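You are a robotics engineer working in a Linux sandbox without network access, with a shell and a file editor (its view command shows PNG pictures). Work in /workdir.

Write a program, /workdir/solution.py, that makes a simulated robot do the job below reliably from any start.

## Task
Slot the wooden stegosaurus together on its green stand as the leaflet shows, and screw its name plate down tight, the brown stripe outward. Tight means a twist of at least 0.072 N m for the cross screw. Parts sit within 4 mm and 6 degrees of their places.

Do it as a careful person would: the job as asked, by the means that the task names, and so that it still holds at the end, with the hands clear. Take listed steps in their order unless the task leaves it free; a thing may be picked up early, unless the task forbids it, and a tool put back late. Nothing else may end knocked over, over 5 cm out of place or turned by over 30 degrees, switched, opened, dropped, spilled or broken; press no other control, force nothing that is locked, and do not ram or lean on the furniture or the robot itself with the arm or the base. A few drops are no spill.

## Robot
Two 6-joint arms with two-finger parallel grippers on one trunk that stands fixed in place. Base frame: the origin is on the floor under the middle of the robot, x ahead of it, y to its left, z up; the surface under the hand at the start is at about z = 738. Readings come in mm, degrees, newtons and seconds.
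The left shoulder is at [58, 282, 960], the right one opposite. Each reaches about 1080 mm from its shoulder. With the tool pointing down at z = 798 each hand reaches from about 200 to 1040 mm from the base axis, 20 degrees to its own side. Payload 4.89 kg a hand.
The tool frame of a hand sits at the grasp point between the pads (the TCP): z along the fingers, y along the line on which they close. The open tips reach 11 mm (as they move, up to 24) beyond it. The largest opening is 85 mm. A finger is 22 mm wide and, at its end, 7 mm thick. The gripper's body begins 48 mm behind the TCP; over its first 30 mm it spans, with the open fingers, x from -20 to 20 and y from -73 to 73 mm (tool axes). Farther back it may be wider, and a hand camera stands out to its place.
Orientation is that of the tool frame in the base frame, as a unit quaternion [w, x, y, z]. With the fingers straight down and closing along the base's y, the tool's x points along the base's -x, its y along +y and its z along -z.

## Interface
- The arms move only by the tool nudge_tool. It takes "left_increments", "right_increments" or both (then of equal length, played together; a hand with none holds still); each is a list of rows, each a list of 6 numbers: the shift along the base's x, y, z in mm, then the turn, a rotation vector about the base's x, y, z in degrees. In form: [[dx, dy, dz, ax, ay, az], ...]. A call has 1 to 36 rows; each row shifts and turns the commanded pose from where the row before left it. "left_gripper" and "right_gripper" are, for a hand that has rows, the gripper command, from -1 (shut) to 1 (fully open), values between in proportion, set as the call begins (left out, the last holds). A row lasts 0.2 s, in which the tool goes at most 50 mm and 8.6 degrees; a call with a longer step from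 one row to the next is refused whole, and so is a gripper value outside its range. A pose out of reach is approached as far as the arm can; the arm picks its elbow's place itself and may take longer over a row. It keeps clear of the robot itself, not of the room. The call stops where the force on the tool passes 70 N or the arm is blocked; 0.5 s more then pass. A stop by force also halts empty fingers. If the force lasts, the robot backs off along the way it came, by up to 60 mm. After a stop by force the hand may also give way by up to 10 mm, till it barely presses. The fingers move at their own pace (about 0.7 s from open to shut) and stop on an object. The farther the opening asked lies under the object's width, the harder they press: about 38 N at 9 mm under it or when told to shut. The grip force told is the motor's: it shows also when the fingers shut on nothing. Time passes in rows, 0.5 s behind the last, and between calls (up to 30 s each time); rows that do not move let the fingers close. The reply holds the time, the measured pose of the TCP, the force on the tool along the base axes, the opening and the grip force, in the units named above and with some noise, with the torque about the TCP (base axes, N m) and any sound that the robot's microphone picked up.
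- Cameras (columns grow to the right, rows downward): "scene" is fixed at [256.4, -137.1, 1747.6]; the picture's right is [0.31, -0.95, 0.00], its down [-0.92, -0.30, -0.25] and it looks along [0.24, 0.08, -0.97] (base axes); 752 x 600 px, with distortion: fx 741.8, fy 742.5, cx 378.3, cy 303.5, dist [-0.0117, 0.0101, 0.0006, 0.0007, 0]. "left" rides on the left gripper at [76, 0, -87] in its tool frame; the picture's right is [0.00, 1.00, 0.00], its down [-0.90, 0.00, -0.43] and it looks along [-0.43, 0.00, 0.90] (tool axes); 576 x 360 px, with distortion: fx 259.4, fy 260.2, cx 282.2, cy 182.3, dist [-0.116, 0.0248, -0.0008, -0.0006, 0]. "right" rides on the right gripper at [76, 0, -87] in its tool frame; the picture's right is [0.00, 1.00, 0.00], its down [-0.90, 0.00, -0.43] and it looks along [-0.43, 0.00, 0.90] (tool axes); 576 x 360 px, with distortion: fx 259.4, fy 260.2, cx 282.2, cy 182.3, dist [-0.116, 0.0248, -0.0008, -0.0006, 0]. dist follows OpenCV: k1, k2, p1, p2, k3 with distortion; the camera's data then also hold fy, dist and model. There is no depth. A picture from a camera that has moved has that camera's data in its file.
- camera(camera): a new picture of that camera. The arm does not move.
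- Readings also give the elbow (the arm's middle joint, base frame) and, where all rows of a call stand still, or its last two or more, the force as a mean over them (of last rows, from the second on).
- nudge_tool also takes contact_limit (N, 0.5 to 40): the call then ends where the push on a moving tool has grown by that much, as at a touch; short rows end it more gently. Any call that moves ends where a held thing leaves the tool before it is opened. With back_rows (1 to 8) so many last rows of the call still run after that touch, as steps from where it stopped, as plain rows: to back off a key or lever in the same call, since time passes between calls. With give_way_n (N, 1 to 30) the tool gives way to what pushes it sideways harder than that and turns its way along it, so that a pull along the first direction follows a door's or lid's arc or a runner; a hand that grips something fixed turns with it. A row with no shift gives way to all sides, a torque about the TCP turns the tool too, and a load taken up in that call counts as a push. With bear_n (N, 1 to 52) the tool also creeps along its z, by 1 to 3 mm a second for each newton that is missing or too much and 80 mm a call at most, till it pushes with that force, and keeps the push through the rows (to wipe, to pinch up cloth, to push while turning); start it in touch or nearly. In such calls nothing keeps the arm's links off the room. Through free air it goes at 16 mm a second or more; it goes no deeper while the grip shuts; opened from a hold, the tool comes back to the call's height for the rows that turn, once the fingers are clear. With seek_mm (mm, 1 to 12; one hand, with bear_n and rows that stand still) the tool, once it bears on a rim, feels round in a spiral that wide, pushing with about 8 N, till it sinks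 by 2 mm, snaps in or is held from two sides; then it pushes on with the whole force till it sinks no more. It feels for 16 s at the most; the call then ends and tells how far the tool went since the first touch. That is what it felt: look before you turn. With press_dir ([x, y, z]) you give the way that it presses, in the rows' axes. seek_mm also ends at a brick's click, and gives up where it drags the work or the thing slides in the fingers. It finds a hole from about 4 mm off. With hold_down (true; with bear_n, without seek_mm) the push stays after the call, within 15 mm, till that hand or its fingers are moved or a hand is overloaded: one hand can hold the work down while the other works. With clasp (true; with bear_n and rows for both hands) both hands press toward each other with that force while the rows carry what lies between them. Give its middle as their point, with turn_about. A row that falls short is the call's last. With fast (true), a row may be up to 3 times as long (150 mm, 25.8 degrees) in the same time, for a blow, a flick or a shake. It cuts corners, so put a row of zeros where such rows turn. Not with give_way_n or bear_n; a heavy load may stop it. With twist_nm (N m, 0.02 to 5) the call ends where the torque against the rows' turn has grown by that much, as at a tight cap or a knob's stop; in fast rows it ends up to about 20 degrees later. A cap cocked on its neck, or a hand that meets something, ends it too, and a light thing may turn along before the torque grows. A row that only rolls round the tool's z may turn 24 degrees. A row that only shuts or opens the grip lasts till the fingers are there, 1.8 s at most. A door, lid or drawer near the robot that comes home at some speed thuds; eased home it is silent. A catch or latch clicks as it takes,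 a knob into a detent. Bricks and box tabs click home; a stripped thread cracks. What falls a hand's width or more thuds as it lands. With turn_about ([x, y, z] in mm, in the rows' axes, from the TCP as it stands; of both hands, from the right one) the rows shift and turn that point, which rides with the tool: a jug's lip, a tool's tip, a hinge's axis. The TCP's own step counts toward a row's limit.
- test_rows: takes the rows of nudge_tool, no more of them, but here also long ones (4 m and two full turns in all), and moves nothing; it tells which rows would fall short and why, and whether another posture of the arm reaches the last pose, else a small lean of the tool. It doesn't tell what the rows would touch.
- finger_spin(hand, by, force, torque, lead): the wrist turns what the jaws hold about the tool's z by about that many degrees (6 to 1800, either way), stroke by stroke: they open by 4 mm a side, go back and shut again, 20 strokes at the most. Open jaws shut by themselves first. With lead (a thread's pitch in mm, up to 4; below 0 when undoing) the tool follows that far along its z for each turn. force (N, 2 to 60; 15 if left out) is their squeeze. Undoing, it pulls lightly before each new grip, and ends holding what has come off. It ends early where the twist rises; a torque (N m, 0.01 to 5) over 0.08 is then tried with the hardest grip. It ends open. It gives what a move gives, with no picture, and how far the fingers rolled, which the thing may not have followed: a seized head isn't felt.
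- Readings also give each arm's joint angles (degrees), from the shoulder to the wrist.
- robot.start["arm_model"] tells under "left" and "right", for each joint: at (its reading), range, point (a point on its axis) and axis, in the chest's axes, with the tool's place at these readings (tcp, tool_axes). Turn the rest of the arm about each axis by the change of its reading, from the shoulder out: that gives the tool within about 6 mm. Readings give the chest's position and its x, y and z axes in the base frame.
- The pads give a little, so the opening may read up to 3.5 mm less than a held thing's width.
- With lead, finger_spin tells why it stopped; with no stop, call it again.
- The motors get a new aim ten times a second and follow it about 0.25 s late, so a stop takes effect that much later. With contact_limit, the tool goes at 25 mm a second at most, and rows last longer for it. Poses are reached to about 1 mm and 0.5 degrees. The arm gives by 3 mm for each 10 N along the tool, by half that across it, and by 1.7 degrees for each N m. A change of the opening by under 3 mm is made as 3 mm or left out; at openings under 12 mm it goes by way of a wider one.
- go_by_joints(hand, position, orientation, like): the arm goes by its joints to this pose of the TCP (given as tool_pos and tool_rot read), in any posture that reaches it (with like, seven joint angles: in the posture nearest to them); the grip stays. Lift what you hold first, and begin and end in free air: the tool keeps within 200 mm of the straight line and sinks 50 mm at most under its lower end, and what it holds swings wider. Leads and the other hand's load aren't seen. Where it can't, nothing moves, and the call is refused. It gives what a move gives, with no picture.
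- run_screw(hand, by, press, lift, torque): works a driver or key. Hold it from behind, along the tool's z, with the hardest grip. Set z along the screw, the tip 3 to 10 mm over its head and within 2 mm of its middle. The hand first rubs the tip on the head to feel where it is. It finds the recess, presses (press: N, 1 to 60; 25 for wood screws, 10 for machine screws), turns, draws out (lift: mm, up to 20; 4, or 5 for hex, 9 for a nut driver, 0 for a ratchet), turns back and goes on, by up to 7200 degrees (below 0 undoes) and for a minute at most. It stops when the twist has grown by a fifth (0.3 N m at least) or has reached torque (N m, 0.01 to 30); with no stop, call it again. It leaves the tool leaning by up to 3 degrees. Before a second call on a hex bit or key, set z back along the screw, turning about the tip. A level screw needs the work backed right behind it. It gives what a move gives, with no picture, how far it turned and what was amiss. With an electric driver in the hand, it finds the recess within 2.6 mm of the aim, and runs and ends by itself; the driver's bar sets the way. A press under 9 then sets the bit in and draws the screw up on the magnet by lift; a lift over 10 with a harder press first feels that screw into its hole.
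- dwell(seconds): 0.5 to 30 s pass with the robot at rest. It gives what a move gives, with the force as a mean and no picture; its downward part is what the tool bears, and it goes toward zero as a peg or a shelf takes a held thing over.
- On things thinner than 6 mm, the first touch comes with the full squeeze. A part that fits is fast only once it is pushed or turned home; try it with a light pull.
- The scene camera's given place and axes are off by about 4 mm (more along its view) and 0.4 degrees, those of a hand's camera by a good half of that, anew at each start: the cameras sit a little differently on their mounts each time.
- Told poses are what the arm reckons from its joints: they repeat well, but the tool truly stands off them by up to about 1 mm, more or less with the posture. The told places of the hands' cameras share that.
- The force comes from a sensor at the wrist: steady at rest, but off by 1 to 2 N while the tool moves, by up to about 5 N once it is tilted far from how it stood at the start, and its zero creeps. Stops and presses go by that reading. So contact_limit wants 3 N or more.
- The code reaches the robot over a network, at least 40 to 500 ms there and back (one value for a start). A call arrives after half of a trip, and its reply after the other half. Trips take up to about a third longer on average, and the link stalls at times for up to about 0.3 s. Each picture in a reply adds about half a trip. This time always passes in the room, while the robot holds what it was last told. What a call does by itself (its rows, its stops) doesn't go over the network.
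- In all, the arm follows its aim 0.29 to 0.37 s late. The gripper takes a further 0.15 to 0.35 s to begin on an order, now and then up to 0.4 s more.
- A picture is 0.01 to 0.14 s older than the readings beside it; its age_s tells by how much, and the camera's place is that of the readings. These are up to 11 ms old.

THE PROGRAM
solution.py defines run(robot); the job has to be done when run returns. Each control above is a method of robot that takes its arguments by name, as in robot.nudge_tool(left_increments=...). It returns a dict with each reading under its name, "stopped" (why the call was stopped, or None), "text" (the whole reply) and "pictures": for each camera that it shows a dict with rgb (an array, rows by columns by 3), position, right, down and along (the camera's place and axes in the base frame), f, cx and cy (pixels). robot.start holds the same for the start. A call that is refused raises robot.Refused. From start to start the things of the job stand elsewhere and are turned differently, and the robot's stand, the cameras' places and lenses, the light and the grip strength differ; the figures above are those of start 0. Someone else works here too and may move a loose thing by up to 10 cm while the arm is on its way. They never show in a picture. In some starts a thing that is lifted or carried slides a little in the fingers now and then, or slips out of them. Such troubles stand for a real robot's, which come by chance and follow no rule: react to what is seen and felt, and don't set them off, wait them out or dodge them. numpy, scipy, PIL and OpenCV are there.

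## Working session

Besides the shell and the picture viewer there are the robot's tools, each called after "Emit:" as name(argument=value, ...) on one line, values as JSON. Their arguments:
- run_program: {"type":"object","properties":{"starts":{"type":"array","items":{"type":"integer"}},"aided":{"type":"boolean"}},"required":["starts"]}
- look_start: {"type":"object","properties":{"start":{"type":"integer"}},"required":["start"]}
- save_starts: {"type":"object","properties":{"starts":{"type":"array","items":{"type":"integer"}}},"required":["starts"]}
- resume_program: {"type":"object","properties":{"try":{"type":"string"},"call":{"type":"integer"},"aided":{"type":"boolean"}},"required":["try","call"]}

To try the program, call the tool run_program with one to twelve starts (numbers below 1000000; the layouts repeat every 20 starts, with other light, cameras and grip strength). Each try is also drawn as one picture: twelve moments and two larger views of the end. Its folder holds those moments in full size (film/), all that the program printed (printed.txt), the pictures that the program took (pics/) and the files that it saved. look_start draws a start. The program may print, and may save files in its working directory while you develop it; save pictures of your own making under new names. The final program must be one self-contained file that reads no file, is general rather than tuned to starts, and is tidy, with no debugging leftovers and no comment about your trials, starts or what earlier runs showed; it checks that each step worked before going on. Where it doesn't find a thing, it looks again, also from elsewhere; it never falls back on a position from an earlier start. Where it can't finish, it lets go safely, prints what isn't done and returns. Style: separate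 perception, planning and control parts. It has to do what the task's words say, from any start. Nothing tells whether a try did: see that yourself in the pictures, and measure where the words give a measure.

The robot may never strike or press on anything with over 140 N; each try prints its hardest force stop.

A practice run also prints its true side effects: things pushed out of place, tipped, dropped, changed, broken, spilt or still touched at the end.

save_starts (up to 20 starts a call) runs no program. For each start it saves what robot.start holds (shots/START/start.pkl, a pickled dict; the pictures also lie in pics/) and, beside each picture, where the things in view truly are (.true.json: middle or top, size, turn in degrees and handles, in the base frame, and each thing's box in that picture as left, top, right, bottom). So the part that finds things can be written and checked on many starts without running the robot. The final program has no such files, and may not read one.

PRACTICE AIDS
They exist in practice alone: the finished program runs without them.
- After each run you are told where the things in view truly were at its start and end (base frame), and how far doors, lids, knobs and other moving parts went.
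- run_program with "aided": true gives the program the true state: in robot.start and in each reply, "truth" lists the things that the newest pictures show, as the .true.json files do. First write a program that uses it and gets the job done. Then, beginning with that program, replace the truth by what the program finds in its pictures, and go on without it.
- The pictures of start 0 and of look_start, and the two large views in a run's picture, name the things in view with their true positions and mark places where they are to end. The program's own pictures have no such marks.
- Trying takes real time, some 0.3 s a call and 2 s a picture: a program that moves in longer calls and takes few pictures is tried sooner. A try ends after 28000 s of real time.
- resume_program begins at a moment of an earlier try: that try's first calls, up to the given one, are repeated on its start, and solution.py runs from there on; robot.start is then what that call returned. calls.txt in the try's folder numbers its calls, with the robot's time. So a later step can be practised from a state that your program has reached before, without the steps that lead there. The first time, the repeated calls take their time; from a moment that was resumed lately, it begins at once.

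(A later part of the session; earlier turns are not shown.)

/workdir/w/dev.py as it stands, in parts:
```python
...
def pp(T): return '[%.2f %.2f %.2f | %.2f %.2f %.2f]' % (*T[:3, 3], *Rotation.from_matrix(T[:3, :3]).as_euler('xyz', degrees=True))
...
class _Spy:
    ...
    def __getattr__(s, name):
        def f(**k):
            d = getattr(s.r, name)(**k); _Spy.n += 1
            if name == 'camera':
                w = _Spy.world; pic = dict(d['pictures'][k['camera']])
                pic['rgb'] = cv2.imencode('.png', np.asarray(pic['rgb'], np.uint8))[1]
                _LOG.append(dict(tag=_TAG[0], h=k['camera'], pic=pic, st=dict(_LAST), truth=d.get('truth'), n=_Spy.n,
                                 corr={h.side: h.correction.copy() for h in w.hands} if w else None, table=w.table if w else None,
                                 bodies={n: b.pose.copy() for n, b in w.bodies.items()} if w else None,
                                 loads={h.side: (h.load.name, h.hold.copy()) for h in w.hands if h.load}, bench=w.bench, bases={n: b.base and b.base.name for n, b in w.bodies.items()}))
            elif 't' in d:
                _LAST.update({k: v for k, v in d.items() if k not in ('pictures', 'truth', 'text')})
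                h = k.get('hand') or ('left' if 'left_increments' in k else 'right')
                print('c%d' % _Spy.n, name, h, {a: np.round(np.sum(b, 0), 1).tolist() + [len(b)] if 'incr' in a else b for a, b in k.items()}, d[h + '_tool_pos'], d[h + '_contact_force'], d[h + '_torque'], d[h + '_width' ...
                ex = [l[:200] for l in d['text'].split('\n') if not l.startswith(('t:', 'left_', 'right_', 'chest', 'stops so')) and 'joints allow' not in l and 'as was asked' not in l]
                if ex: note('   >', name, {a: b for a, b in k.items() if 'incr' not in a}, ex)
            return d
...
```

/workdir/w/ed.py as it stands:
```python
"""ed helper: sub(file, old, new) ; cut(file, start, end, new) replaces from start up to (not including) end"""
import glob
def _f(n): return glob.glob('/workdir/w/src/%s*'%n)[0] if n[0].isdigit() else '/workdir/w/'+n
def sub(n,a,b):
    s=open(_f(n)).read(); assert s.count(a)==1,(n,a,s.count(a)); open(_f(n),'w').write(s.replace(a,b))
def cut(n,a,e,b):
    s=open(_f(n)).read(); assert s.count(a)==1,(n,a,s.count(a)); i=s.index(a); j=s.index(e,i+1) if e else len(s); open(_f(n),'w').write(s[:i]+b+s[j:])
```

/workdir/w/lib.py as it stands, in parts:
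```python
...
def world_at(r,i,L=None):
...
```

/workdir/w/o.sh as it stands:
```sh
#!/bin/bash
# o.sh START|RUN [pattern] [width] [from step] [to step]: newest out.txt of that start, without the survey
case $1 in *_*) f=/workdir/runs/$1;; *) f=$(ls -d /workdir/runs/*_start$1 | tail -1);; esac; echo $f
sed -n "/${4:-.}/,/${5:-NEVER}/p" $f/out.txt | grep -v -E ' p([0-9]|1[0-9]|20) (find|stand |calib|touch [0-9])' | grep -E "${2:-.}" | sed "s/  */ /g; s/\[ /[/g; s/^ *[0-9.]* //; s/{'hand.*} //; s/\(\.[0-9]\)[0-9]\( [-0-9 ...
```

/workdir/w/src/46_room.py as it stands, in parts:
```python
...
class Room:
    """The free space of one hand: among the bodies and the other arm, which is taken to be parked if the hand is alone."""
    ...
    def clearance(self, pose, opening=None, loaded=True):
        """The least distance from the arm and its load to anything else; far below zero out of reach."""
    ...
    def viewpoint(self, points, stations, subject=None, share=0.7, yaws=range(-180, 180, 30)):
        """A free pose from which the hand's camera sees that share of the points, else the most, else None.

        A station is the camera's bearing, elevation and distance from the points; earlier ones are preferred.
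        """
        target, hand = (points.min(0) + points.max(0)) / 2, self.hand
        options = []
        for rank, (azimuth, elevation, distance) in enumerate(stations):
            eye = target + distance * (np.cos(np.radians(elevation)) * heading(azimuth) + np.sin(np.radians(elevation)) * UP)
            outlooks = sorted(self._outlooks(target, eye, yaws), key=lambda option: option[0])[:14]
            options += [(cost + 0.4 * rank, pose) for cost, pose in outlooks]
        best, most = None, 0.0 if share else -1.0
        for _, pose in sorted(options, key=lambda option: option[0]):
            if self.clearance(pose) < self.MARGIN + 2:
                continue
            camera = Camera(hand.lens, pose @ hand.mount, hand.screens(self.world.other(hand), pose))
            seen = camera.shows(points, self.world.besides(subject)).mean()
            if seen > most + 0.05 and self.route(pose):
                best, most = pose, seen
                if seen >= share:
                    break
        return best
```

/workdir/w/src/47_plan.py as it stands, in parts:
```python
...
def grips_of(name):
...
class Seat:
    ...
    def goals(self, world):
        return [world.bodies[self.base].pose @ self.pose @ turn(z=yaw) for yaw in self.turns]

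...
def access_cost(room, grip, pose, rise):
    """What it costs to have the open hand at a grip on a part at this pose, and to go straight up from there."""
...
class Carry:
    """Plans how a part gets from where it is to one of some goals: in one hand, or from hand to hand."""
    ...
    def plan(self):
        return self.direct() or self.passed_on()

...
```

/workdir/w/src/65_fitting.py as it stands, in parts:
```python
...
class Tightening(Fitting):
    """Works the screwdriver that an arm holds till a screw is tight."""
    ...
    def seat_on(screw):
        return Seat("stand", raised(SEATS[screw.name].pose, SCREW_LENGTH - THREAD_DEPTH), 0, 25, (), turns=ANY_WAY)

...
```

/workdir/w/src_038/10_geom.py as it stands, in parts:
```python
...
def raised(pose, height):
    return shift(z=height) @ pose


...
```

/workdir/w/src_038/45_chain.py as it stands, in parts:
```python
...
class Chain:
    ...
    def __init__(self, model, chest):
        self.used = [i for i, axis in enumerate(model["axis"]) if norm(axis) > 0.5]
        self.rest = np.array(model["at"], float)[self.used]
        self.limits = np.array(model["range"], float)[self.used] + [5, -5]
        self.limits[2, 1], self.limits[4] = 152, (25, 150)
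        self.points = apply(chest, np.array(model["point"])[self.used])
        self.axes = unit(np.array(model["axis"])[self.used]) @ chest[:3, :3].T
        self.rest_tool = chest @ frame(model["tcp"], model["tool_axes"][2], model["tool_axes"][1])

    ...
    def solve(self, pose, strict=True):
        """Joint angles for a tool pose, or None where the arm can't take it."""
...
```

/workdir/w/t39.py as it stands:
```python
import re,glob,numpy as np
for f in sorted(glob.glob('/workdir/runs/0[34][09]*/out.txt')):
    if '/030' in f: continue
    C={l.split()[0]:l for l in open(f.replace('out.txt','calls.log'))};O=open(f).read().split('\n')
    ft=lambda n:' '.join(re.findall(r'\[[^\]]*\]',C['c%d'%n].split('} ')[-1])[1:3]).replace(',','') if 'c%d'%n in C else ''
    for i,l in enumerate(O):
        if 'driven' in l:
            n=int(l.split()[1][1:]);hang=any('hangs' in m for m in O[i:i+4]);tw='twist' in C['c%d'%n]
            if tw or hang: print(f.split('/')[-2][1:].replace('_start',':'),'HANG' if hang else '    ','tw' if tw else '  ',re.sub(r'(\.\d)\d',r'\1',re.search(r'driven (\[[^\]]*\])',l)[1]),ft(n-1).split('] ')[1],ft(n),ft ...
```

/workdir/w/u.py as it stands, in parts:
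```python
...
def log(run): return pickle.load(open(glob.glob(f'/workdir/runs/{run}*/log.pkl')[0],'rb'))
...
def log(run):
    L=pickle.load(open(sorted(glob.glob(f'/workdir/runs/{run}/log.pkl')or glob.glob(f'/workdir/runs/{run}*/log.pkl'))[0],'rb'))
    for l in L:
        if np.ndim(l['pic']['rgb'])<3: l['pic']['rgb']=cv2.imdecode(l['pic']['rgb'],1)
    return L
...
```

```bash
cd /workdir/w; python t39.py; ./o.sh 040_start67 "." 220 "STEP tighten screw 1" "STEP put back" | head -80
```

```text
39:60      tw [1.4 0.3 -5.7 | 0.7 1.0 -101.0] [0.05 -0.17 -0.02] [-0.6 0.3 -0.2] [0.03 -0.12 -0.19] [-0.01 -0.06 -0.16] [-0.05 -0.02 -0.02]
39:60 HANG    [5.3 -1.0 3.5 | 0.3 -0.1 -138.3] [-0.06 0.03 -0.02] [-0.2 0.5 -0.9] [-0.06 -0.01 -0.02] [-0.04 -0.12 -0.02] [0.05 -0.04 0.02]
39:60      tw [0.5 -1.2 -5.5 | 0.3 -1.4 -103.9] [-0.07 0.01 -0.01] [0.1 0.2 -0.4] [-0.05 0.02 0.0] [-0.07 -0.05 -0.02] [-0.03 -0.06 -0.01]
39:63      tw [-0.3 -1.9 -4.5 | -0.4 0.0 -50.8] [0.1 0.04 -0.01] [0.7 -1.3 0.2] [0.17 0.02 -0.18] [0.15 -0.08 -0.15] [0.06 0.08 -0.02]
39:63      tw [-0.3 -1.4 -5.6 | -0.5 -0.5 -45.6] [0.12 0.11 -0.01] [0.0 -0.8 0.4] [0.11 0.13 -0.08] [0.13 0.02 -0.16] [0.19 0.03 -0.05]
39:64      tw [-1.1 1.6 -5.7 | -0.5 1.0 -135.7] [-0.2 0.07 -0.02] [1.2 1.7 1.6] [-0.2 0.13 -0.03] [-0.2 0.18 -0.06] [-0.2 0.15 -0.03]
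39:64 HANG tw [0.6 0.2 -9.0 | 2.2 -0.2 40.8] [-0.35 0.05 -0.01] [0.4 0.2 0.8] [-0.11 0.0 -0.14] [-0.17 0.04 -0.15] [-0.25 0.07 -0.05]
40:61      tw [0.0 1.8 -5.2 | 1.5 -1.4 82.0] [-0.05 0.06 -0.03] [0.7 1.0 1.5] [-0.04 0.11 -0.17] [-0.09 0.04 -0.2] [-0.07 0.04 -0.04]
40:61 HANG    [2.3 0.2 -12.0 | -1.0 -0.4 71.8] [-0.02 0.08 -0.01] [0.7 0.6 1.6] [-0.05 0.12 -0.19] [-0.02 0.02 -0.08] [-0.04 0.05 -0.07]
40:61 HANG tw [-0.0 -1.1 -4.2 | -0.5 -0.6 -27.5] [0.0 0.07 -0.03] [0.6 0.7 1.0] [-0.05 0.05 -0.03] [-0.05 0.03 -0.17] [-0.09 0.07 -0.08]
40:62      tw [1.4 -0.5 -4.0 | 0.5 0.5 -24.3] [-0.09 -0.05 -0.01] [0.0 -0.1 0.4] [0.03 -0.02 -0.15] [-0.03 -0.1 -0.14] [-0.01 0.0 -0.01]
40:62 HANG tw [2.9 0.4 -4.3 | 2.2 -0.3 -44.9] [0.05 -0.02 -0.01] [0.3 -0.2 0.2] [-0.01 -0.03 -0.13] [-0.05 -0.09 -0.15] [0.04 0.08 -0.04]
40:65      tw [0.1 -1.8 -4.1 | -1.0 0.9 -8.8] [0.15 -0.09 -0.01] [-0.3 -0.6 1.4] [0.14 -0.08 -0.17] [0.15 -0.09 -0.16] [0.17 -0.06 -0.03]
40:65 HANG tw [0.2 -1.0 -4.9 | 0.3 -0.3 -105.6] [0.16 -0.04 -0.03] [-0.1 -1.3 1.1] [0.15 -0.05 -0.03] [0.19 -0.08 -0.14] [0.2 -0.1 -0.05]
40:67      tw [-2.1 -0.8 -4.0 | -0.2 0.7 -92.9] [-0.16 -0.03 0.0] [-0.4 0.6 1.0] [-0.12 -0.05 -0.19] [-0.19 0.07 -0.15] [-0.15 0.04 -0.01]
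40:67 HANG    [-4.8 -1.0 6.0 | -1.0 -0.5 -132.1] [-0.11 0.01 0.01] [0.4 1.3 -1.5] [-0.2 0.07 -0.02] [-0.13 0.0 -0.02] [0.09 0.1 -0.03]
40:67      tw [0.1 -0.0 -2.4 | -0.5 1.2 -70.8] [-0.13 0.02 0.0] [-0.3 0.9 0.9] [-0.15 -0.11 0.0] [-0.18 -0.04 -0.14] [-0.12 -0.08 -0.05]
40:67      tw [-0.3 -0.3 -2.5 | 0.1 1.4 -78.0] [-0.09 -0.01 -0.01] [-0.5 0.1 0.4] [-0.05 -0.05 -0.01] [-0.15 0.03 -0.18] [-0.12 0.05 -0.02]
40:68 HANG tw [-0.5 1.7 -6.0 | 1.0 0.1 -9.9] [-0.08 0.08 -0.02] [1.1 0.2 1.3] [-0.02 0.16 -0.18] [0.02 0.1 -0.17] [-0.05 0.06 -0.04]
40:68      tw [-0.7 2.1 -6.2 | -0.7 0.2 -86.8] [-0.13 0.04 -0.02] [0.0 0.6 3.0] [-0.1 -0.03 -0.16] [-0.18 0.15 -0.16] [-0.05 0.06 -0.05]
40:69 HANG    [-0.3 3.0 2.0 | -0.9 0.2 -152.3] [-0.01 -0.02 -0.01] [1.0 -0.8 -0.3] [0.1 0.13 -0.01] [-0.08 0.13 -0.02] [-0.1 0.14 -0.02]
40:69      tw [0.8 0.9 -4.6 | 0.6 0.9 -61.0] [-0.05 0.02 -0.01] [0.8 -0.7 0.6] [0.04 0.1 -0.13] [0.12 -0.02 -0.17] [0.0 0.08 -0.02]
40:69 HANG tw [-0.0 -0.2 -5.9 | 0.1 1.1 -113.7] [0.07 0.14 -0.03] [0.1 -0.5 1.6] [0.0 0.03 -0.18] [-0.01 0.08 -0.16] [0.05 0.04 -0.04]
/workdir/runs/040_start67
c649 p248 STEP tighten screw 1
c649 p248 plan screwdriver left [0.0 0.0 85.4 | 180.0 0.0 180.0] 0.00
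c650 p248 > nudge_tool {'left_gripper': 0.08235294117647052} ['stops so far: 1, the hardest at 70 N']
c651 p248 > nudge_tool {} ['stops so far: 1, the hardest at 70 N']
c652 p249 hover screwdriver 0.54 [328.9 -342.8 741.5 | -0.0 0.0 -91.9] [-0.3 -0.3 0.0 | -0.0 0.0 0.2]
c652 p249 TRUTH rewdriver [330 -340 791] y70 t83 rel[205. -151. 36.]
c653 p249 > nudge_tool {'contact_limit': 4.0} ['stops so far: 1, the hardest at 70 N']
c654 p249 > nudge_tool {'contact_limit': 4.0} ['stops so far: 1, the hardest at 70 N']
c655 p249 > nudge_tool {'left_gripper': -1.0} ['stops so far: 1, the hardest at 70 N']
c655 p249 grasp screwdriver 34.4 33 [-0.2 0.9 0.2]
c656 p249 > nudge_tool {} ['stops so far: 1, the hardest at 70 N']
c657 p249 > nudge_tool {} ['stops so far: 1, the hardest at 70 N']
c658 p249 > nudge_tool {} ['stops so far: 1, the hardest at 70 N']
c659 p249 > nudge_tool {'right_gripper': 1.0} ['stops so far: 1, the hardest at 70 N']
c660 p249 > nudge_tool {} ['stops so far: 1, the hardest at 70 N']
c662 p251 sighted [0.3 0.2 -13.2 | 0.0 0.3 0.0] [0.5 0.3 0.7 0.4]
c663 p251 > nudge_tool {'contact_limit': 4.0} ['stops so far: 1, the hardest at 70 N']
c665 p253 sighted [-0.0 -0.7 -0.2 | -0.2 -0.0 -0.0] [0.4 0.3 0.7 0.4]
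c666 p253 > dwell {'seconds': 0.8} ['stops so far: 1, the hardest at 70 N']
c667 p253 > nudge_tool {} ['stops so far: 1, the hardest at 70 N']
c668 p253 > nudge_tool {'contact_limit': 4.0} ['stops so far: 1, the hardest at 70 N']
c669 p253 > run_screw ['stops so far: 1, the hardest at 70 N', 'turned: 483.0']
c669 p253 driven [-2.1 -0.0 3.2 | 0.0 0.6 -114.8] [0.1 -0.4 -1.3]
c670 p253 > nudge_tool {} ['stops so far: 1, the hardest at 70 N']
c671 p253 > dwell {'seconds': 0.8} ['stops so far: 1, the hardest at 70 N']
c672 p253 > nudge_tool {'contact_limit': 4.0} ['stops so far: 1, the hardest at 70 N']
c673 p254 sighted [-0.0 0.1 0.0 | 0.0 0.0 0.0] [0.4 0.7]
c674 p254 > dwell {'seconds': 0.8} ['stops so far: 1, the hardest at 70 N']
c675 p254 > nudge_tool {'contact_limit': 4.0} ['stops so far: 1, the hardest at 70 N']
c676 p254 > run_screw ['stops so far: 1, the hardest at 70 N', 'turned: 643.0', 'stopped: the twist has grown']
c676 p254 driven [-2.1 -0.8 -4.0 | -0.2 0.7 -92.9] [-0.1 -0.7 2.2]
c677 p254 > nudge_tool {} ['stops so far: 1, the hardest at 70 N']
c678 p254 > nudge_tool {} ['stops so far: 1, the hardest at 70 N']
c679 p254 > dwell {'seconds': 0.8} ['stops so far: 1, the hardest at 70 N']
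c679 p254 STEP tighten screw 2
c679 p254 plan screwdriver left [-0.3 0.0 99.2 | 179.8 0.5 179.9] 0.00
c680 p254 > nudge_tool {} ['stops so far: 1, the hardest at 70 N']
c681 p254 > nudge_tool {} ['stops so far: 1, the hardest at 70 N']
c683 p256 sighted [0.2 -0.1 0.8 | -0.1 -0.7 0.0] [0.4 0.4 0.7 0.5]
c684 p256 > nudge_tool {'contact_limit': 4.0} ['stops so far: 1, the hardest at 70 N']
c686 p258 sighted [-0.0 0.4 -0.0 | 0.2 0.0 -0.0] [0.4 0.4 0.7 0.5]
c687 p258 > dwell {'seconds': 0.8} ['stops so far: 1, the hardest at 70 N']
c688 p258 > nudge_tool {} ['stops so far: 1, the hardest at 70 N']
c689 p258 > nudge_tool {'contact_limit': 4.0} ['stops so far: 1, the hardest at 70 N']
c690 p258 > run_screw ['stops so far: 1, the hardest at 70 N', 'turned: 530.0']
c690 p258 driven [-2.0 -0.5 7.6 | -0.6 -0.3 -126.5] [0.2 0. 0.2]
c691 p258 > nudge_tool {} ['stops so far: 1, the hardest at 70 N']
c692 p258 > dwell {'seconds': 0.8} ['stops so far: 1, the hardest at 70 N']
c693 p258 > nudge_tool {'contact_limit': 4.0} ['stops so far: 1, the hardest at 70 N']
c694 p259 sighted [0.5 -0.1 -8.6 | -0.1 0.3 -0.0] [0.5 0.7]
c695 p259 > dwell {'seconds': 0.8} ['stops so far: 1, the hardest at 70 N']
c696 p259 > nudge_tool {'contact_limit': 4.0} ['stops so far: 1, the hardest at 70 N']
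c697 p259 > run_screw ['stops so far: 1, the hardest at 70 N', 'turned: 762.0']
c697 p259 driven [-4.8 -1.0 6.0 | -1.0 -0.5 -132.1] [-0.3 0.8 -1.5]
c698 p259 > nudge_tool {} ['stops so far: 1, the hardest at 70 N']
c699 p259 > dwell {'seconds': 0.8} ['stops so far: 1, the hardest at 70 N']
c699 p259 hangs [0.7 0.5 0. ] [-0.2 0.8 -1.7]
c700 p259 > nudge_tool {'contact_limit': 6.0} ['stops so far: 1, the hardest at 70 N']
c701 p259 > nudge_tool {'right_gripper': -1.0} ['stops so far: 1, the hardest at 70 N', 'stopped in row 1 (left hand): the held thing left the tool; the commanded pose is now the measured one']
c702 p259 > nudge_tool {} ['stops so far: 1, the hardest at 70 N']
c703 p259 > nudge_tool {'contact_limit': 4.0} ['stops so far: 1, the hardest at 70 N']
c704 p259 > nudge_tool {} ['stops so far: 1, the hardest at 70 N']
c704 p259 bear stand right [58.7 -40.7 14.9 | 126.0 -0.0 -76.2] [0.7 -48.8 45.5] [2.5 -1.4 -0.5]
c705 p259 > nudge_tool {} ['stops so far: 1, the hardest at 70 N']
c705 p259 TROUBLE the screwdriver isn't where it was
c706 p259 > nudge_tool {'contact_limit': 15.0} ['stops so far: 1, the hardest at 70 N']
c706 p259 STEP tighten screw 2
c707 p259 > nudge_tool {} ['stops so far: 1, the hardest at 70 N']
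c708 p259 > nudge_tool {} ['stops so far: 1, the hardest at 70 N']
c709 p259 > nudge_tool {} ['stops so far: 1, the hardest at 70 N']
c711 p260 > nudge_tool {} ['stops so far: 1, the hardest at 70 N']
c713 p261 > nudge_tool {} ['stops so far: 1, the hardest at 70 N']
c715 p262 > nudge_tool {} ['stops so far: 1, the hardest at 70 N']
c717 p263 > nudge_tool {} ['stops so far: 1, the hardest at 70 N']
c719 p264 > nudge_tool {} ['stops so far: 1, the hardest at 70 N']
c720 p264 > nudge_tool {} ['stops so far: 1, the hardest at 70 N']
c722 p265 > nudge_tool {} ['stops so far: 1, the hardest at 70 N']
c724 p266 > nudge_tool {} ['stops so far: 1, the hardest at 70 N']
c726 p267 > nudge_tool {} ['stops so far: 1, the hardest at 70 N']
```

```bash
cd /workdir/w; sed -i "s/'t:', 'left_', 'right_', 'chest', 'stops so'/'t:', 'left_', 'right_', 'chest', 'stops so'/" dev.py; grep -n "run_screw" ../runs/040_start68/calls.log | cut -c1-250; ./o.sh 040_start68 "driven|hangs|STEP" 220 "STEP tighten screw 1" "STEP put back" ; ls ../runs/ | head -30 | tr '\n' ' '; grep -i -E "torque|twist" ../runs/011*/printed.txt | head -20 | cut -c1-220; ls ../runs/011*
```

```text
139:c186 run_screw right {'hand': 'right', 'by': 2400, 'press': 10, 'lift': 4, 'torque': 0.14} [709.3, -154.2, 850.5] [-0.3, 1.2, -0.6] [-0.15, -0.06, -0.03] 31.2 None None
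145:c193 run_screw right {'hand': 'right', 'by': 2400, 'press': 10, 'lift': 4, 'torque': 0.14} [707.3, -154.5, 843.7] [1.1, 0.2, 1.3] [-0.02, 0.16, -0.18] 31.2 the twist has grown None
165:c220 run_screw right {'hand': 'right', 'by': 2400, 'press': 10, 'lift': 4, 'torque': 0.14} [746.6, -90.2, 850.8] [0.9, 0.8, -1.4] [-0.12, 0.13, -0.04] 31.2 None None
171:c227 run_screw right {'hand': 'right', 'by': 2400, 'press': 10, 'lift': 4, 'torque': 0.14} [742.8, -90.5, 843.5] [0.0, 0.6, 3.0] [-0.1, -0.03, -0.16] 31.2 the twist has grown None
/workdir/runs/040_start68
c166 p42 STEP tighten screw 1
c186 p47 driven [1.3 3.9 3.2 | -1.6 2.4 -139.7] [-0.8 0.8 -0.3]
c193 p48 driven [-0.5 1.7 -6.0 | 1.0 0.1 -9.9] [0.4 -0.6 2.2]
c196 p48 hangs [0.7 0.8 -0.9] [0.4 0.4 -2.3]
c209 p51 STEP tighten screw 2
c220 p55 driven [0.4 2.1 3.8 | -1.9 0.8 -129.1] [0.6 0.4 -1.8]
c227 p56 driven [-0.7 2.1 -6.2 | -0.7 0.2 -86.8] [-0.5 0.2 3.4]
c230 p56 STEP put back screwdriver
002_start3 003_start6 004_start6 005_start6 006_start6 007_start6 008_start6 009_start6 010_start6 011_start6 012_start6 013_start8 013_start9 014_start21 014_start23 014_start24 014_start28 014_start29 014_start31 014_start33 014_start35 014_start37 014_start38 015_start20 015_start21 015_start22 015_start25 015_start26 015_start27 015_start30 calls.txt
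film
film.png
log.pkl
out.txt
pics
printed.txt
solution.py
```

```bash
cd /workdir/w; cut -c1-330 ../runs/011*/out.txt | tail -30; echo; cut -c1-330 ../runs/012*/out.txt | tail -30; sed -n '145,160p' ../runs/040_start68/calls.log | cut -c1-230
```

```text
right_tool_rot: [-0.014, 0.819, 0.574, 0.01]
right_contact_force: [-0.4, -0.2, -1.0]
right_torque: [0.0, -0.05, -0.03]
right_width: 34.4
right_gripper_force: 31.8
right_joint angles: [32.7, 14.4, 0.0, 121.0, 136.4, 88.3, 142.6]
right_elbow: [145.1, -356.9, 1371.9]
chest position: [-0.1, -0.0, 959.9]
chest axes: [[1.0, 0.0, 0.0], [0.0, 1.0, 0.0], [0.0, 0.0, 1.0]]
turned: 391.0
run_screw {'by': 1800, 'press': 10, 'lift': 4, 'torque': 0.12} 449.3 [390.5 -42.  845.8] [-0.025  0.014 -1.   ] yaw -50 34.4 [0.09, -0.04, -0.02] {'stopped': 'the twist has grown', 't': 449.3, 'turned': 722.0}
  TR [('dinosau', [436.0, -75.0, 749.0], -85.0, 0), ('name pl', [393.0, -78.0, 759.0], -85.0, 0), ('cross s', [390.0, -41.0, 757.0], -119.0, 0), ('cross s', [537.0, -257.0, 744.0], 137.0, 77), ('stubby ', [392.0, -39.0, 810.0], 65.0, 83)]
[32.6, 15.3, 0.0, 120.4, 134.9, 88.6, 82.1] [0.4, -0.2, 0.2]
0.12, -0.1]
left_width: 85.1
left_gripper_force: 0.0
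left_joint angles: [9.1, 0.4, 0.0, 139.2, 146.3, 55.7, -78.8]
left_elbow: [62.0, 413.1, 1384.9]
right_tool_pos: [390.5, -42.0, 845.8]
right_tool_rot: [-0.014, 0.419, 0.908, 0.001]
right_contact_force: [0.4, -0.2, 0.2]
right_torque: [0.09, -0.04, -0.02]
right_width: 34.4
right_gripper_force: 31.8
right_joint angles: [32.6, 15.3, 0.0, 120.4, 134.9, 88.6, 82.1]
right_elbow: [151.3, -354.0, 1370.1]
chest position: [-0.1, -0.0, 959.9]
chest axes: [[1.0, 0.0, 0.0001], [0.0, 1.0, 0.0], [-0.0001, 0.0, 1.0]]
turned: 722.0
stopped: the twist has grown

  dw [0.08, -0.02, -0.02] [-0.2, -0.8, -0.5] [390.7 -41.9 845.9] 82.2 None [-85.0, -85.0, -119.0, 137.0, 65.0]
[-0.2, 0.25, 0.05] [-1.8, -1.2, 12.1] None None
  dw [-0.15, 0.17, 0.02] [-2.1, -1.4, 12.3] [391.1 -41.3 845.8] 88.0 None [-85.0, -85.0, -119.0, 137.0, 60.0]
[0.04, 0.16, 0.21] [-1.9, 0.1, 12.8] None None
  dw [0.06, 0.13, 0.14] [-1.8, -0.3, 12.7] [390.8 -41.2 845.8] 93.9 None [-85.0, -85.0, -124.0, 137.0, 52.0]
[-0.01, 0.13, 0.21] [-0.9, 0.5, 10.4] None None
  dw [-0.02, 0.08, 0.17] [-1.1, 0.7, 10.6] [391.3 -41.2 845.8] 99.6 None [-85.0, -85.0, -130.0, 137.0, 48.0]
[0.08, 0.05, 0.26] [0.7, 0.6, 9.5] None None
  dw [0.06, 0.07, 0.21] [0.7, 0.5, 11.8] [391.2 -41.1 845.7] 105.6 None [-85.0, -85.0, -135.0, 137.0, 42.0]
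[0.07, 0.04, 0.31] [0.4, 0.1, 11.5] None None
  dw [0.04, 0.04, 0.23] [0.4, 0.3, 11.4] [391.3 -41.  845.7] 111.7 None [-85.0, -85.0, -141.0, 137.0, 35.0]
[0.1, -0.07, 0.41] [0.7, 1.3, 8.2] None None
  dw [0.13, 0.01, 0.32] [0.7, 0.3, 11.4] [391.6 -40.8 845.8] 117.6 None [-86.0, -86.0, -147.0, 137.0, 28.0]
[0.01, -0.05, 0.39] [0.4, 0.2, 11.9] None None
  dw [0.01, -0.1, 0.29] [0.1, 0.4, 11.4] [391.7 -41.  845.8] 123.5 None [-86.0, -86.0, -153.0, 137.0, 23.0]
[0.08, -0.03, 0.26] [-0.1, 1.5, 9.3] None None
  dw [0.08, 0.02, 0.21] [0.2, 0.7, 11.9] [391.5 -40.6 845.8] 129.6 None [-86.0, -86.0, -159.0, 137.0, 14.0]
[0.06, 0.02, 0.44] [-0.1, -0.2, 9.4] None None
  dw [0.04, 0.15, 0.33] [-1.2, 0.1, 12.2] [390.9 -41.2 845.9] 135.5 None [-88.0, -88.0, -165.0, 137.0, 10.0]
[-0.01, 0.13, 0.45] [-1.4, 0.6, 9.7] None None
  dw [-0.04, 0.16, 0.35] [-1.9, 0.8, 12.4] [390.7 -41.5 845.9] 141.3 None [-90.0, -91.0, -171.0, 137.0, 3.0]
[0.1, 0.1, 0.45] [-1.8, -0.5, 9.9] None None
  dw [0.1, 0.08, 0.37] [-1.6, -0.3, 9.9] [391.4 -40.6 845.9] 147.4 None [-93.0, -94.0, -177.0, 137.0, -11.0]
[0.05, 0.16, 0.46] [-2.1, 0.1, 12.6] None None
  dw [0.11, 0.13, 0.35] [-1.7, 0.4, 10.1] [390.2 -40.8 845.9] 153.6 None [-98.0, -99.0, 177.0, 137.0, -19.0]
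[0.01, 0.16, 0.42] [-1.8, 0.0, 11.9] None None
  dw [0.02, 0.15, 0.33] [-1.5, 0.3, 12.1] [390.4 -41.1 845.8] 159.1 None [-102.0, -102.0, 171.0, 137.0, -28.0]
[0.05, 0.12, 0.42] [-1.8, 0.1, 9.6] None None
  dw [0.1, 0.15, 0.4] [-1.8, 0.5, 12.1] [390.7 -40.8 845.6] 165.1 None [-105.0, -106.0, 165.0, 137.0, -42.0]
c193 run_screw right {'hand': 'right', 'by': 2400, 'press': 10, 'lift': 4, 'torque': 0.14} [707.3, -154.5, 843.7] [1.1, 0.2, 1.3] [-0.02, 0.16, -0.18] 31.2 the twist has grown None
c194 nudge_tool right {'right_increments': [0.0, 0.0, -0.0, 0.1, 0.0, 3.0, 1]} [707.3, -154.4, 843.7] [0.9, 0.1, 0.6] [0.02, 0.1, -0.17] 31.2 None None
c195 nudge_tool right {'right_increments': [-0.0, 0.1, 16.1, -0.0, 0.1, 0.1, 10]} [707.6, -154.1, 859.4] [0.4, 0.4, -1.8] [-0.05, 0.06, -0.04] 31.2 None None
c196 dwell right {'seconds': 0.8} [707.5, -154.1, 859.3] [0.4, 0.4, -2.3] [-0.05, 0.06, -0.03] 31.2 None None
c197 nudge_tool right {'right_increments': [-0.1, -0.1, -16.0, -0.0, 0.0, -0.1, 9], 'contact_limit': 6.0} [707.2, -154.5, 844.1] [1.4, 0.2, 0.4] [-0.16, 0.02, -0.01] 31.2 None None
c198 nudge_tool left {'left_increments': [0.0, 0.0, 0.0, 0.0, 0.0, 0.0, 1], 'left_gripper': -1.0} [430.4, 480.2, 1078.8] [-0.8, -0.2, -0.5] [0.03, -0.13, 0.02] 0.0 None None
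c199 nudge_tool left {'left_increments': [270.8, -522.2, -249.3, -53.9, -4.7, -3.8, 17]} [700.9, -41.8, 828.6] [0.6, 0.0, 0.3] [0.02, 0.16, -0.07] 0.0 None None
c200 nudge_tool left {'left_increments': [2.7, -48.6, -45.1, -0.1, -0.0, 0.0, 15], 'contact_limit': 4.0} [703.4, -90.5, 784.5] [0.2, 0.3, 0.3] [0.01, 0.14, -0.01] 0.0 None None
c201 nudge_tool left {'left_increments': [0.1, -0.1, -26.1, -0.1, -0.0, 0.0, 23], 'contact_limit': 4.0} [703.3, -90.6, 774.8] [0.3, -0.4, 1.0] [0.04, 0.13, -0.04] 0.0 stopped in row 12 (left hand): the force on the tool changed by
c202 nudge_tool left {'left_increments': [0.0, 0.0, 0.0, 0.0, 0.0, 0.0, 6], 'bear_n': 18.0, 'press_dir': [0, 0, -1], 'hold_down': True} [703.3, -90.4, 774.6] [-2.5, 0.7, 18.6] [-0.08, 0.3, -0.03] 0.0 None None
c203 nudge_tool right {'right_increments': [0.0, 0.0, 16.0, 0.0, 0.1, -0.1, 9]} [706.8, -154.2, 860.3] [0.2, 0.4, -0.8] [-0.05, 0.02, -0.04] 31.2 None None
c204 nudge_tool left {'left_increments': [-2.6, 48.4, 62.1, -0.0, -0.0, 0.0, 10]} [701.1, -42.1, 827.7] [0.6, -0.3, 0.0] [0.04, 0.13, -0.08] 0.0 None None
c205 nudge_tool left {'left_increments': [0.0, 0.0, 0.0, 0.0, 0.0, 0.0, 1], 'left_gripper': 1.0} [701.1, -42.1, 827.6] [0.1, -0.2, -0.2] [0.0, 0.09, -0.03] 84.7 None None
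c206 nudge_tool left {'left_increments': [-31.7, 13.8, -0.9, 10.2, 14.8, 41.5, 7]} [669.4, -27.9, 826.7] [0.1, 0.0, -0.5] [-0.02, 0.05, 0.01] 84.7 None None
c210 nudge_tool right {'right_increments': [41.4, 63.5, 12.1, 0.9, -0.8, 6.3, 6]} [748.4, -90.8, 871.6] [-0.3, 1.1, -0.6] [-0.15, -0.05, -0.03] 31.2 None None
c211 nudge_tool left {'left_increments': [-2.6, 9.7, -13.4, 63.6, -119.7, -171.7, 29]} [666.9, -18.7, 813.0] [0.5, 0.0, -0.8] [-0.05, 0.1, -0.05] 84.7 None None
```

```bash
cd /workdir/w; cat t38.py t19.py lib.py; sed -i "s/if not l.startswith(('t:', 'left_', 'right_', 'chest', 'stops so'))/if not l.startswith(('t:', 'left_', 'right_', 'chest', 'stops so'))/" dev.py
```

```text
from lib import *
L=log('040_start62');w=world_at('040_start62',len(L)-1,L);a,b=w.hands;print(a.chain.limits.T)
b.pose=w.parking(b,True);s=SEATS['screwdriver'];st=Carry(w,a.load,s.goals(w),s.rise).plan()[0]
g=raised(st.pose,s.rise)@inverse(a.hold);r=Room(w,a);print(pp(g),[round(r.clearance(raised(g,z))) for z in range(0,300,30)],bool(r.route(g)))
b.pose=w.parking(b);print('far route',bool(Room(w,b).route(w.parking(b,True))),Room(w,b).clearance(w.parking(b,True)))
L=log('040_start69');w=world_at('040_start69',len(L)-1,L);h=w.bodies.get('backbone rest');print(h and pp(h.pose),w.bodies['backbone'].root.name,pp(w.bodies['leaflet'].pose), h and towing(w,h))
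for r in ('040_start65','040_start61','040_start68'):
    L=log(r);i=[i for i,l in enumerate(L) if l['tag']=='close' and l['bases'].get('tail spikes')=='backbone'][0];w=world_at(r,i,L);t=w.bodies['tail spikes']
    for a in w.hands: a.pose=w.parking(a);a.opening=0.
    for a in w.hands:
      for side in (1,-1):
        p=frame(apply(t.pose,(43+finger_reach(0))*UP),-UP,side*t.pose[:3,0]);print(r,a.side,[round(Room(w,a).clearance(raised(p,z)),1) for z in (-19,-10,0,10,25,50)])
from lib import *
import sys,time
def world_of(s):
    st=pickle.load(open('../shots/%d/start.pkl'%s,'rb'));T=[]
    for f in glob.glob('../shots/%d/pics/*.true.json'%s):
        j=json.load(open(f));T+=[t for t in (j if isinstance(j,list) else j['things']) if 'centre' in t]
    B=true_bodies([dict(truth=T)]);w=World([Hand(h,st) for h in('left','right')])
    if 'stand' not in B: return None,T
    w.table=B['stand'].pose[2,3]-16
    for n,b in B.items():
        if n.startswith('screw '): b.pose=lying_screw([*b.pose[:2,3],w.table+3.3],bearing(b.pose[:3,0]))
        w.bodies[n]=b
    for b in w.besides(): w.enter(b)
    w.fence_off();return w,T
if __name__=='__main__':
  for s in eval(sys.argv[1]):
    w,T=world_of(s);t=time.time()
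    if not w: print(s,'no stand');continue
    o='%d stand %s'%(s,np.int32(w.bodies['stand'].middle[:2]))
    for n in ['name plate','screw 1','screw 2','t1','t2',*Job.WOODWORK][:int(sys.argv[2]) if len(sys.argv)>2 else 99]:
        seat=SEATS.get(n) or Tightening.seat_on(Body('screw '+n[1],None,None));p=w.bodies.get(n if n in SEATS else 'screwdriver')
        if not p: o+=' ?'+n[:2]+n[-1]
        else:
            pl=Carry(w,p,seat.goals(w),seat.rise).plan()
            if pl: o+=' '+''.join(x.hand.side[0] for x in pl)+('%d'%round(pl[-1].grip.cost) if pl[-1].grip.cost>1.5 else '')
            else: o+=' [%s %s %s]'%(n,np.int32(p.middle[:2]),'stop' if stopover(w,p,seat.goals(w),seat.rise) else 'tow' if n=='backbone' and towing(w,p.root) else 'NO')
        if n in SEATS:
            p=w.bodies.setdefault(n,Body(n,shape_of(n),None));p.pose=seat.goals(w)[0];p.base=w.bodies[seat.base]
            if n in Job.WOODWORK and p and pl:
                a=pl[-1].hand;b=w.other(a);a.bound=pl[-1].pose@pl[-1].grip.tool;a.pose=raised(a.bound,seat.depth+5 if n in OVERHANGING else 12);a.opening=5.;b.opening=0.;b.pose=w.parking(b)
                room=Room(w,b);o+='('+n[:2]+':'
                for k in ANCHORS.get(n,('stand',)):
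                    q=next((q for e,q in itertools.islice(pressing_ways(room,w.bodies[k]),40) if room.route(e)),None)
                    if q is None: o+='-'
                    else: o+='%s%d'%(k[0],(inverse(w.bodies['stand'].pose)@q@shift(z=24))[0,3]);break
                o+=')';a.bound=None
    print(o,'%.0fs'%(time.time()-t),flush=True)
import glob as _g
from u import *
for _f in sorted(_g.glob('/workdir/w/src/*.py')): exec(compile(open(_f).read(),_f,'exec'))
np.set_printoptions(precision=2,suppress=True,linewidth=170)
def mkpic(l,corr=None):
    sc=[];corr=corr or l.get('corr')
    for h in('left','right'):
        T=tool(l,h);B=hand_blocks(float(np.clip(round(l['st'][h+'_width']),0,85)))
        if h==l['h']:B=B[:-3]
        sc+=[(b.moved(T),(.4 if i<2 else 2) if h==l['h'] else (.8 if i<2 else 2.5)) for i,b in enumerate(B)]
    p=Picture(l['pic'],corr[l['h']] if corr else np.eye(4),sc);p.h=l['h'];return p
NAMES={'dinosaur stand':'stand','short leg frame':'short legs','tall leg frame':'tall legs','tail spike piece':'tail spikes','dinosaur backbone':'backbone','dinosaur head':'head','stubby screwdriver':'screwdriver','stegosaurus leaflet':'leaflet','cross screw':'screw'}
def true_bodies(L):
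    B={}
    for l in L:
        for t in l['truth'] or []:
            n=NAMES.get(t['name'],t['name']);y=t['yaw']
            if n=='slotted stand': n='long rack' if t['size'][1]>150 else 'short rack';y+=90
            if n not in SHAPES: continue
            s=SHAPES[n];T=shift(*t['centre'])@turn(z=y)@shift(*-s.middle)
            if n=='screwdriver': T=shift(*-4*heading(y)-UP)@T@turn(z=15)
            if n=='screw':
                T=shift(*t['centre'])@turn(z=y);n='screw 1' if 'screw 1' not in B or gap(B['screw 1'].pose,T)[0]<5 else 'screw 2'
            B[n]=Body(n,s,T)
    return B
def note(*a): pass
S14=['014_start%d'%s for s in(21,23,24,28,29,31,33,35,37,38)]
def overlay(p,bodies,others=(),k=3,pad=12,maxw=760):
    tr=traces_of(bodies,[p],{*bodies,*others},3)
    if not tr: return np.zeros((10,10,3),np.uint8)
    px=np.vstack([t.pixels for t in tr]);lo=np.maximum(px.min(0)-pad,0).astype(int);hi=np.minimum(px.max(0)+pad,p.size).astype(int)
    k=min(k,maxw/max(hi-lo))
    im=cv2.resize(np.clip(p.rgb,0,255).astype(np.uint8)[lo[1]:hi[1],lo[0]:hi[0]],None,fx=k,fy=k,interpolation=cv2.INTER_CUBIC)
    for t in tr:
        o,m=t.nearest(1.)
        for q,oo,mm in zip(t.pixels,o,m):
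            c=(0,255,0) if abs(oo)<.5 and mm>.25 else (255,255,0) if abs(oo)<1 and mm>.25 else (255,0,255)
            x,y=np.round((q-lo+.5)*k-.5).astype(int); im[max(y,0):y+2,max(x,0):x+2]=c
    return im
def pp(T): return '[%.2f %.2f %.2f | %.2f %.2f %.2f]'%(*T[:3,3],*Rotation.from_matrix(T[:3,:3]).as_euler('xyz',degrees=True))
def face(l,name,ur,vr,res=.15,gain=1.,axis=0,T=None):
    """rectified view of a flat part's near face; axis = its thin axis"""
    p=mkpic(l);T=l['bodies'][name] if T is None else T
    A,B=np.meshgrid(np.arange(*ur,res),np.arange(vr[1],vr[0],-res));s=2.5*np.sign(apply(inverse(T),p.eye)[axis])
    P=np.dstack([A*0+s,A,B] if axis==0 else [A,A*0+s,B])
    im=np.clip(cv2.remap(p.rgb,np.float32(p.project(apply(T,P))),None,cv2.INTER_CUBIC)*gain,0,255).astype(np.uint8)
    S=shape_of(name).points
    for q in S[np.abs(S[:,axis]-s)<.01]: cv2.circle(im,(int((q[1-axis]-ur[0])/res),int((vr[1]-q[2])/res)),1,(255,0,255),-1)
    return im
def world_at(r,i,L=None):
    import pickle
    L=L or log(r);l=L[i];st=pickle.load(open('/workdir/runs/%s/start.pkl'%r,'rb'))
    w=World([Hand(s,st) for s in ('left','right')]);w.table=l['table']
    for n,T in l['bodies'].items(): w.bodies[n]=Body(n,shape_of(n),T)
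    for n,b in l['bases'].items(): w.bodies[n].base=w.bodies.get(b)
    w.fence_off()
    for a in w.hands:
        a.correction=l['corr'][a.side]
        if a.side in l['loads']: a.load,a.hold=w.bodies[l['loads'][a.side][0]],l['loads'][a.side][1];a.gripped=a.hold
        a.read(l['st'])
    return w
```

```bash
cd /workdir/w; sed -n '/^def hand_blocks/,/^def finger_tips/p;/^def finger_reach/,/^$/p' src/20_shapes.py; sed -n 1,30p src/20_shapes.py; grep -n "^def \|^class " src/10_geom.py src/20_shapes.py src/30_vision.py
```

```text
def finger_reach(opening):
    """How far the finger tips stand beyond the TCP: they swing forward as they close."""
    return float(np.sqrt(57.5 ** 2 - (opening / 2 - 5.6) ** 2) - 33.0)

def hand_blocks(opening):
    """The gripper in its tool frame: the two pads first, the camera last."""
    tip, inner = finger_reach(opening), opening / 2
    knuckle, heel = (0, inner + 7.6, tip - 44.5), (0, inner + 25.6, tip - 51)
    crank = (0, np.interp(opening, [0, 22, 50, 85], [54, 60, 64, 64]), np.interp(opening, [0, 85], [-62, -87]))
    finger = [Block(np.eye(4), [-11, inner, tip - 37.5], [11, inner + 7, tip]),
              Block(np.eye(4), [-8, inner + 7, tip - 42], [8, inner + 13, tip - 6]),
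              bar(knuckle, heel, 28, 13), bar(knuckle, (0, 13.2, -77.5), 39, 13), bar(heel, crank, 28, 14)]
    blocks = [block.moved(side) for block in finger for side in (np.eye(4), turn(z=180))]
    return blocks + [Block(np.eye(4), [-19, -38, -102], [19, 38, -48]),
                     Block(np.eye(4), [-10, -crank[1], -92], [10, crank[1], crank[2]]),
                     Block(np.eye(4), [-39, -39, -300], [39, 39, -100]),
                     Block(np.eye(4), [-59, -20, -122], [-25, 20, -78]),
                     Block(np.eye(4), [39, -15, -126], [99, 15, -82])]


def finger_tips(opening):

# ======================================================================================
# Shapes: what the kit's parts, their holders and the hands look like
# ======================================================================================

# In a white-balanced picture: least and most hue, least and most saturation, least brightness.
COLOURS = {
    "green": (86, 114, 0.25, 1.0, 30),
    "teal": (148, 186, 0.25, 1.0, 20),
    "blue": (200, 237, 0.25, 1.0, 20),
    "purple": (248, 302, 0.25, 1.0, 20),
    "red": (-7, 14, 0.50, 1.0, 30),
    "orange": (20, 32, 0.65, 1.0, 40),
    "yellow": (38, 56, 0.62, 1.0, 40),
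    "ply": (30.5, 52, 0.30, 0.56, 40),
    "beech": (23.5, 31.5, 0.36, 0.60, 35),
    "cap": (15.5, 24.5, 0.48, 1.0, 50),
    "cream": (13, 55, 0.07, 0.24, 85),
    "white": (-40, 340, -1.0, 0.10, 175),
}
USUAL_TABLE = 738.0
BOARD = 5.0
NOTCH_WIDTH, NOTCH_DEPTH = 5.5, 12.0
ACROSS = frame([0, 0, 0], [1, 0, 0], UP)
ALONG = frame([0, 0, 0], [0, -1, 0], UP)


def rectangle(length, width, x=0.0, y=0.0, radius=0.0):
    corners = []
    for quarter, (sx, sy) in enumerate(((1, 1), (-1, 1), (-1, -1), (1, -1))):
src/10_geom.py:9:def shift(x=0.0, y=0.0, z=0.0):
src/10_geom.py:15:def turn(x=0.0, y=0.0, z=0.0):
src/10_geom.py:22:def about(point, motion):
src/10_geom.py:27:def inverse(pose):
src/10_geom.py:34:def apply(pose, points):
src/10_geom.py:38:def norm(vectors):
src/10_geom.py:42:def unit(vectors):
src/10_geom.py:47:def frame(origin, z, y):
src/10_geom.py:56:def heading(degrees):
src/10_geom.py:60:def bearing(vector):
src/10_geom.py:64:def angle_between(a, b):
src/10_geom.py:68:def rotation_between(start, end):
src/10_geom.py:73:def gap(a, b):
src/10_geom.py:78:def is_near(a, b, distance, angle):
src/10_geom.py:82:def blend(start, end, share):
src/10_geom.py:88:def raised(pose, height):
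src/10_geom.py:92:def pointing_down(position, yaw=0.0, pitch=0.0):
src/20_shapes.py:28:def rectangle(length, width, x=0.0, y=0.0, radius=0.0):
src/20_shapes.py:37:def circle(diameter, x=0.0, y=0.0, sides=16):
src/20_shapes.py:41:def mirrored(half):
src/20_shapes.py:45:def counterclockwise(outline):
src/20_shapes.py:50:class Block:
src/20_shapes.py:100:class Shape:
src/20_shapes.py:166:class Body:
src/20_shapes.py:185:def notch(mouth, depth):
src/20_shapes.py:191:def flat_part(colour, half_outline):
src/20_shapes.py:195:def leg_shape(height):
src/20_shapes.py:200:def rib_shape(colour, half, arch, height):
src/20_shapes.py:212:def backbone_shape():
src/20_shapes.py:231:def head_shape():
src/20_shapes.py:242:def stand_shape():
src/20_shapes.py:249:def plate_shape():
src/20_shapes.py:262:def screw_shape():
src/20_shapes.py:267:def with_blade(shape):
src/20_shapes.py:271:def driver_shape():
src/20_shapes.py:287:def rack_shape(slots):
src/20_shapes.py:291:def rest_shape():
src/20_shapes.py:296:def fittings_shape():
src/20_shapes.py:305:def leaflet_shape():
src/20_shapes.py:330:def shape_of(name):
src/20_shapes.py:337:def finger_reach(opening):
src/20_shapes.py:342:def bar(start, end, width, depth):
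src/20_shapes.py:350:def hand_blocks(opening):
src/20_shapes.py:366:def finger_tips(opening):
src/20_shapes.py:374:def hand_skin(opening):
src/30_vision.py:6:def camera_pose(data):
src/30_vision.py:10:def ramp(values, zero, one):
src/30_vision.py:14:def sample(image, pixels):
src/30_vision.py:22:class Camera:
src/30_vision.py:69:class Picture(Camera):
src/30_vision.py:115:class Trace:
src/30_vision.py:172:def traces_of(bodies, pictures, others, reach):
src/30_vision.py:177:class Freedom:
src/30_vision.py:208:class Fit:
src/30_vision.py:267:def agreement(body, pictures, others=()):
```

```bash
cd /workdir/w; cp -r src src_040; cat > e2.py <<'EOF'
from ed import *
sub('45',"152, (25, 150)","157, (25, 150)")
sub('46',"""            if self.clearance(pose) < self.MARGIN + 2:
                continue""","""            if self.clearance(pose) < self.MARGIN + 2 or hand.chain.solve(pose)[2] > 150:
                continue""")
sub('dev.py',"not l.startswith(('t:', 'left_', 'right_', 'chest', 'stops so'))","not l.startswith(('t:', 'left_', 'right_', 'chest', 'stops so'))")
EOF
python e2.py; cat > t40.py <<'EOF'
from lib import *
for r in ('040_start62','040_start67'):
    L=log(r);i=[i for i,l in enumerate(L) if l['tag']=='take screwdriver'][0];w=world_at(r,i,L);d=w.bodies['screwdriver']
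    print(r,pp(d.pose),pp(w.bodies['stand'].pose))
    for a in w.hands:
        room=Room(w,a,without=[d],alone=True)
        for g in grips_of('screwdriver')[:4]:
            T=d.pose@g.tool;print(a.side,a.chain.solve(T,False).round(),[round(room.clearance(raised(T,z),g.opening,False),1) for z in (2,13,40,60)],access_cost(room,g,d.pose,40))
    s=Tightening.seat_on(w.bodies['screw 1']);print([x.hand.side for x in Carry(w,d,s.goals(w),s.rise).plan()])
EOF
python t40.py
```

```text
040_start62 [342.96 -380.76 737.12 | 0.00 0.00 100.08] [468.88 -175.11 750.13 | 0.00 0.03 -88.28]
left [ 61.  59.  48. 107.  90.  72.] [21.1, 20.0, 19.9, 9.9] 0.703477473517109
left [  61.   59.   48.  107.   90. -108.] [21.1, 20.0, 19.9, 9.9] 0.8877758581358903
left [ 61.  59.  48. 107.  90. 162.] [21.1, 20.0, 19.9, 9.9] 1.8724828581211685
left [ 61.  59.  48. 107.  90. -18.] [21.1, 20.0, 19.9, 9.9] 0.4377758581358906
right [-20. -12. 154. 143.  90. -30.] [28.0, 28.0, 28.0, 28.0] 0.15085135595723245
right [-20. -12. 154. 143.  90. 150.] [28.0, 28.0, 28.0, 28.0] 1.0768062709945534
right [ -20.  -12.  154.  143.   90. -120.] [28.0, 28.0, 28.0, 28.0] 0.6008513559572326
right [-20. -12. 154. 143.  90.  60.] [28.0, 28.0, 28.0, 28.0] 0.2991486440427674
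['right']
040_start67 [329.23 -343.26 741.48 | 0.00 0.00 -92.25] [526.01 -178.16 754.33 | 0.01 0.05 -103.55]
left [  61.   52.   60.  113.   90. -121.] [28.0, 28.0, 28.0, 28.0] 0.7733314170008407
left [ 61.  52.  60. 113.  90.  59.] [28.0, 28.0, 28.0, 28.0] 0.4612179293735028
left [ 61.  52.  60. 113.  90. -31.] [28.0, 28.0, 28.0, 28.0] 0.323331417000856
left [ 61.  52.  60. 113.  90. 149.] [28.0, 28.0, 28.0, 28.0] 1.2041729706155944
right [-13. -14. 155. 141.  90. 170.] [26.0, 28.0, 28.0, 28.0] 1.83348052337554
right [-13. -14. 155. 141.  90. -10.] [26.0, 28.0, 28.0, 28.0] 0.05215471434232072
right [-13. -14. 155. 141.  90.  80.] [26.0, 28.0, 28.0, 28.0] 0.39784528565767885
right [ -13.  -14.  155.  141.   90. -100.] [26.0, 28.0, 28.0, 28.0] 0.5021547143423212
['right']
```

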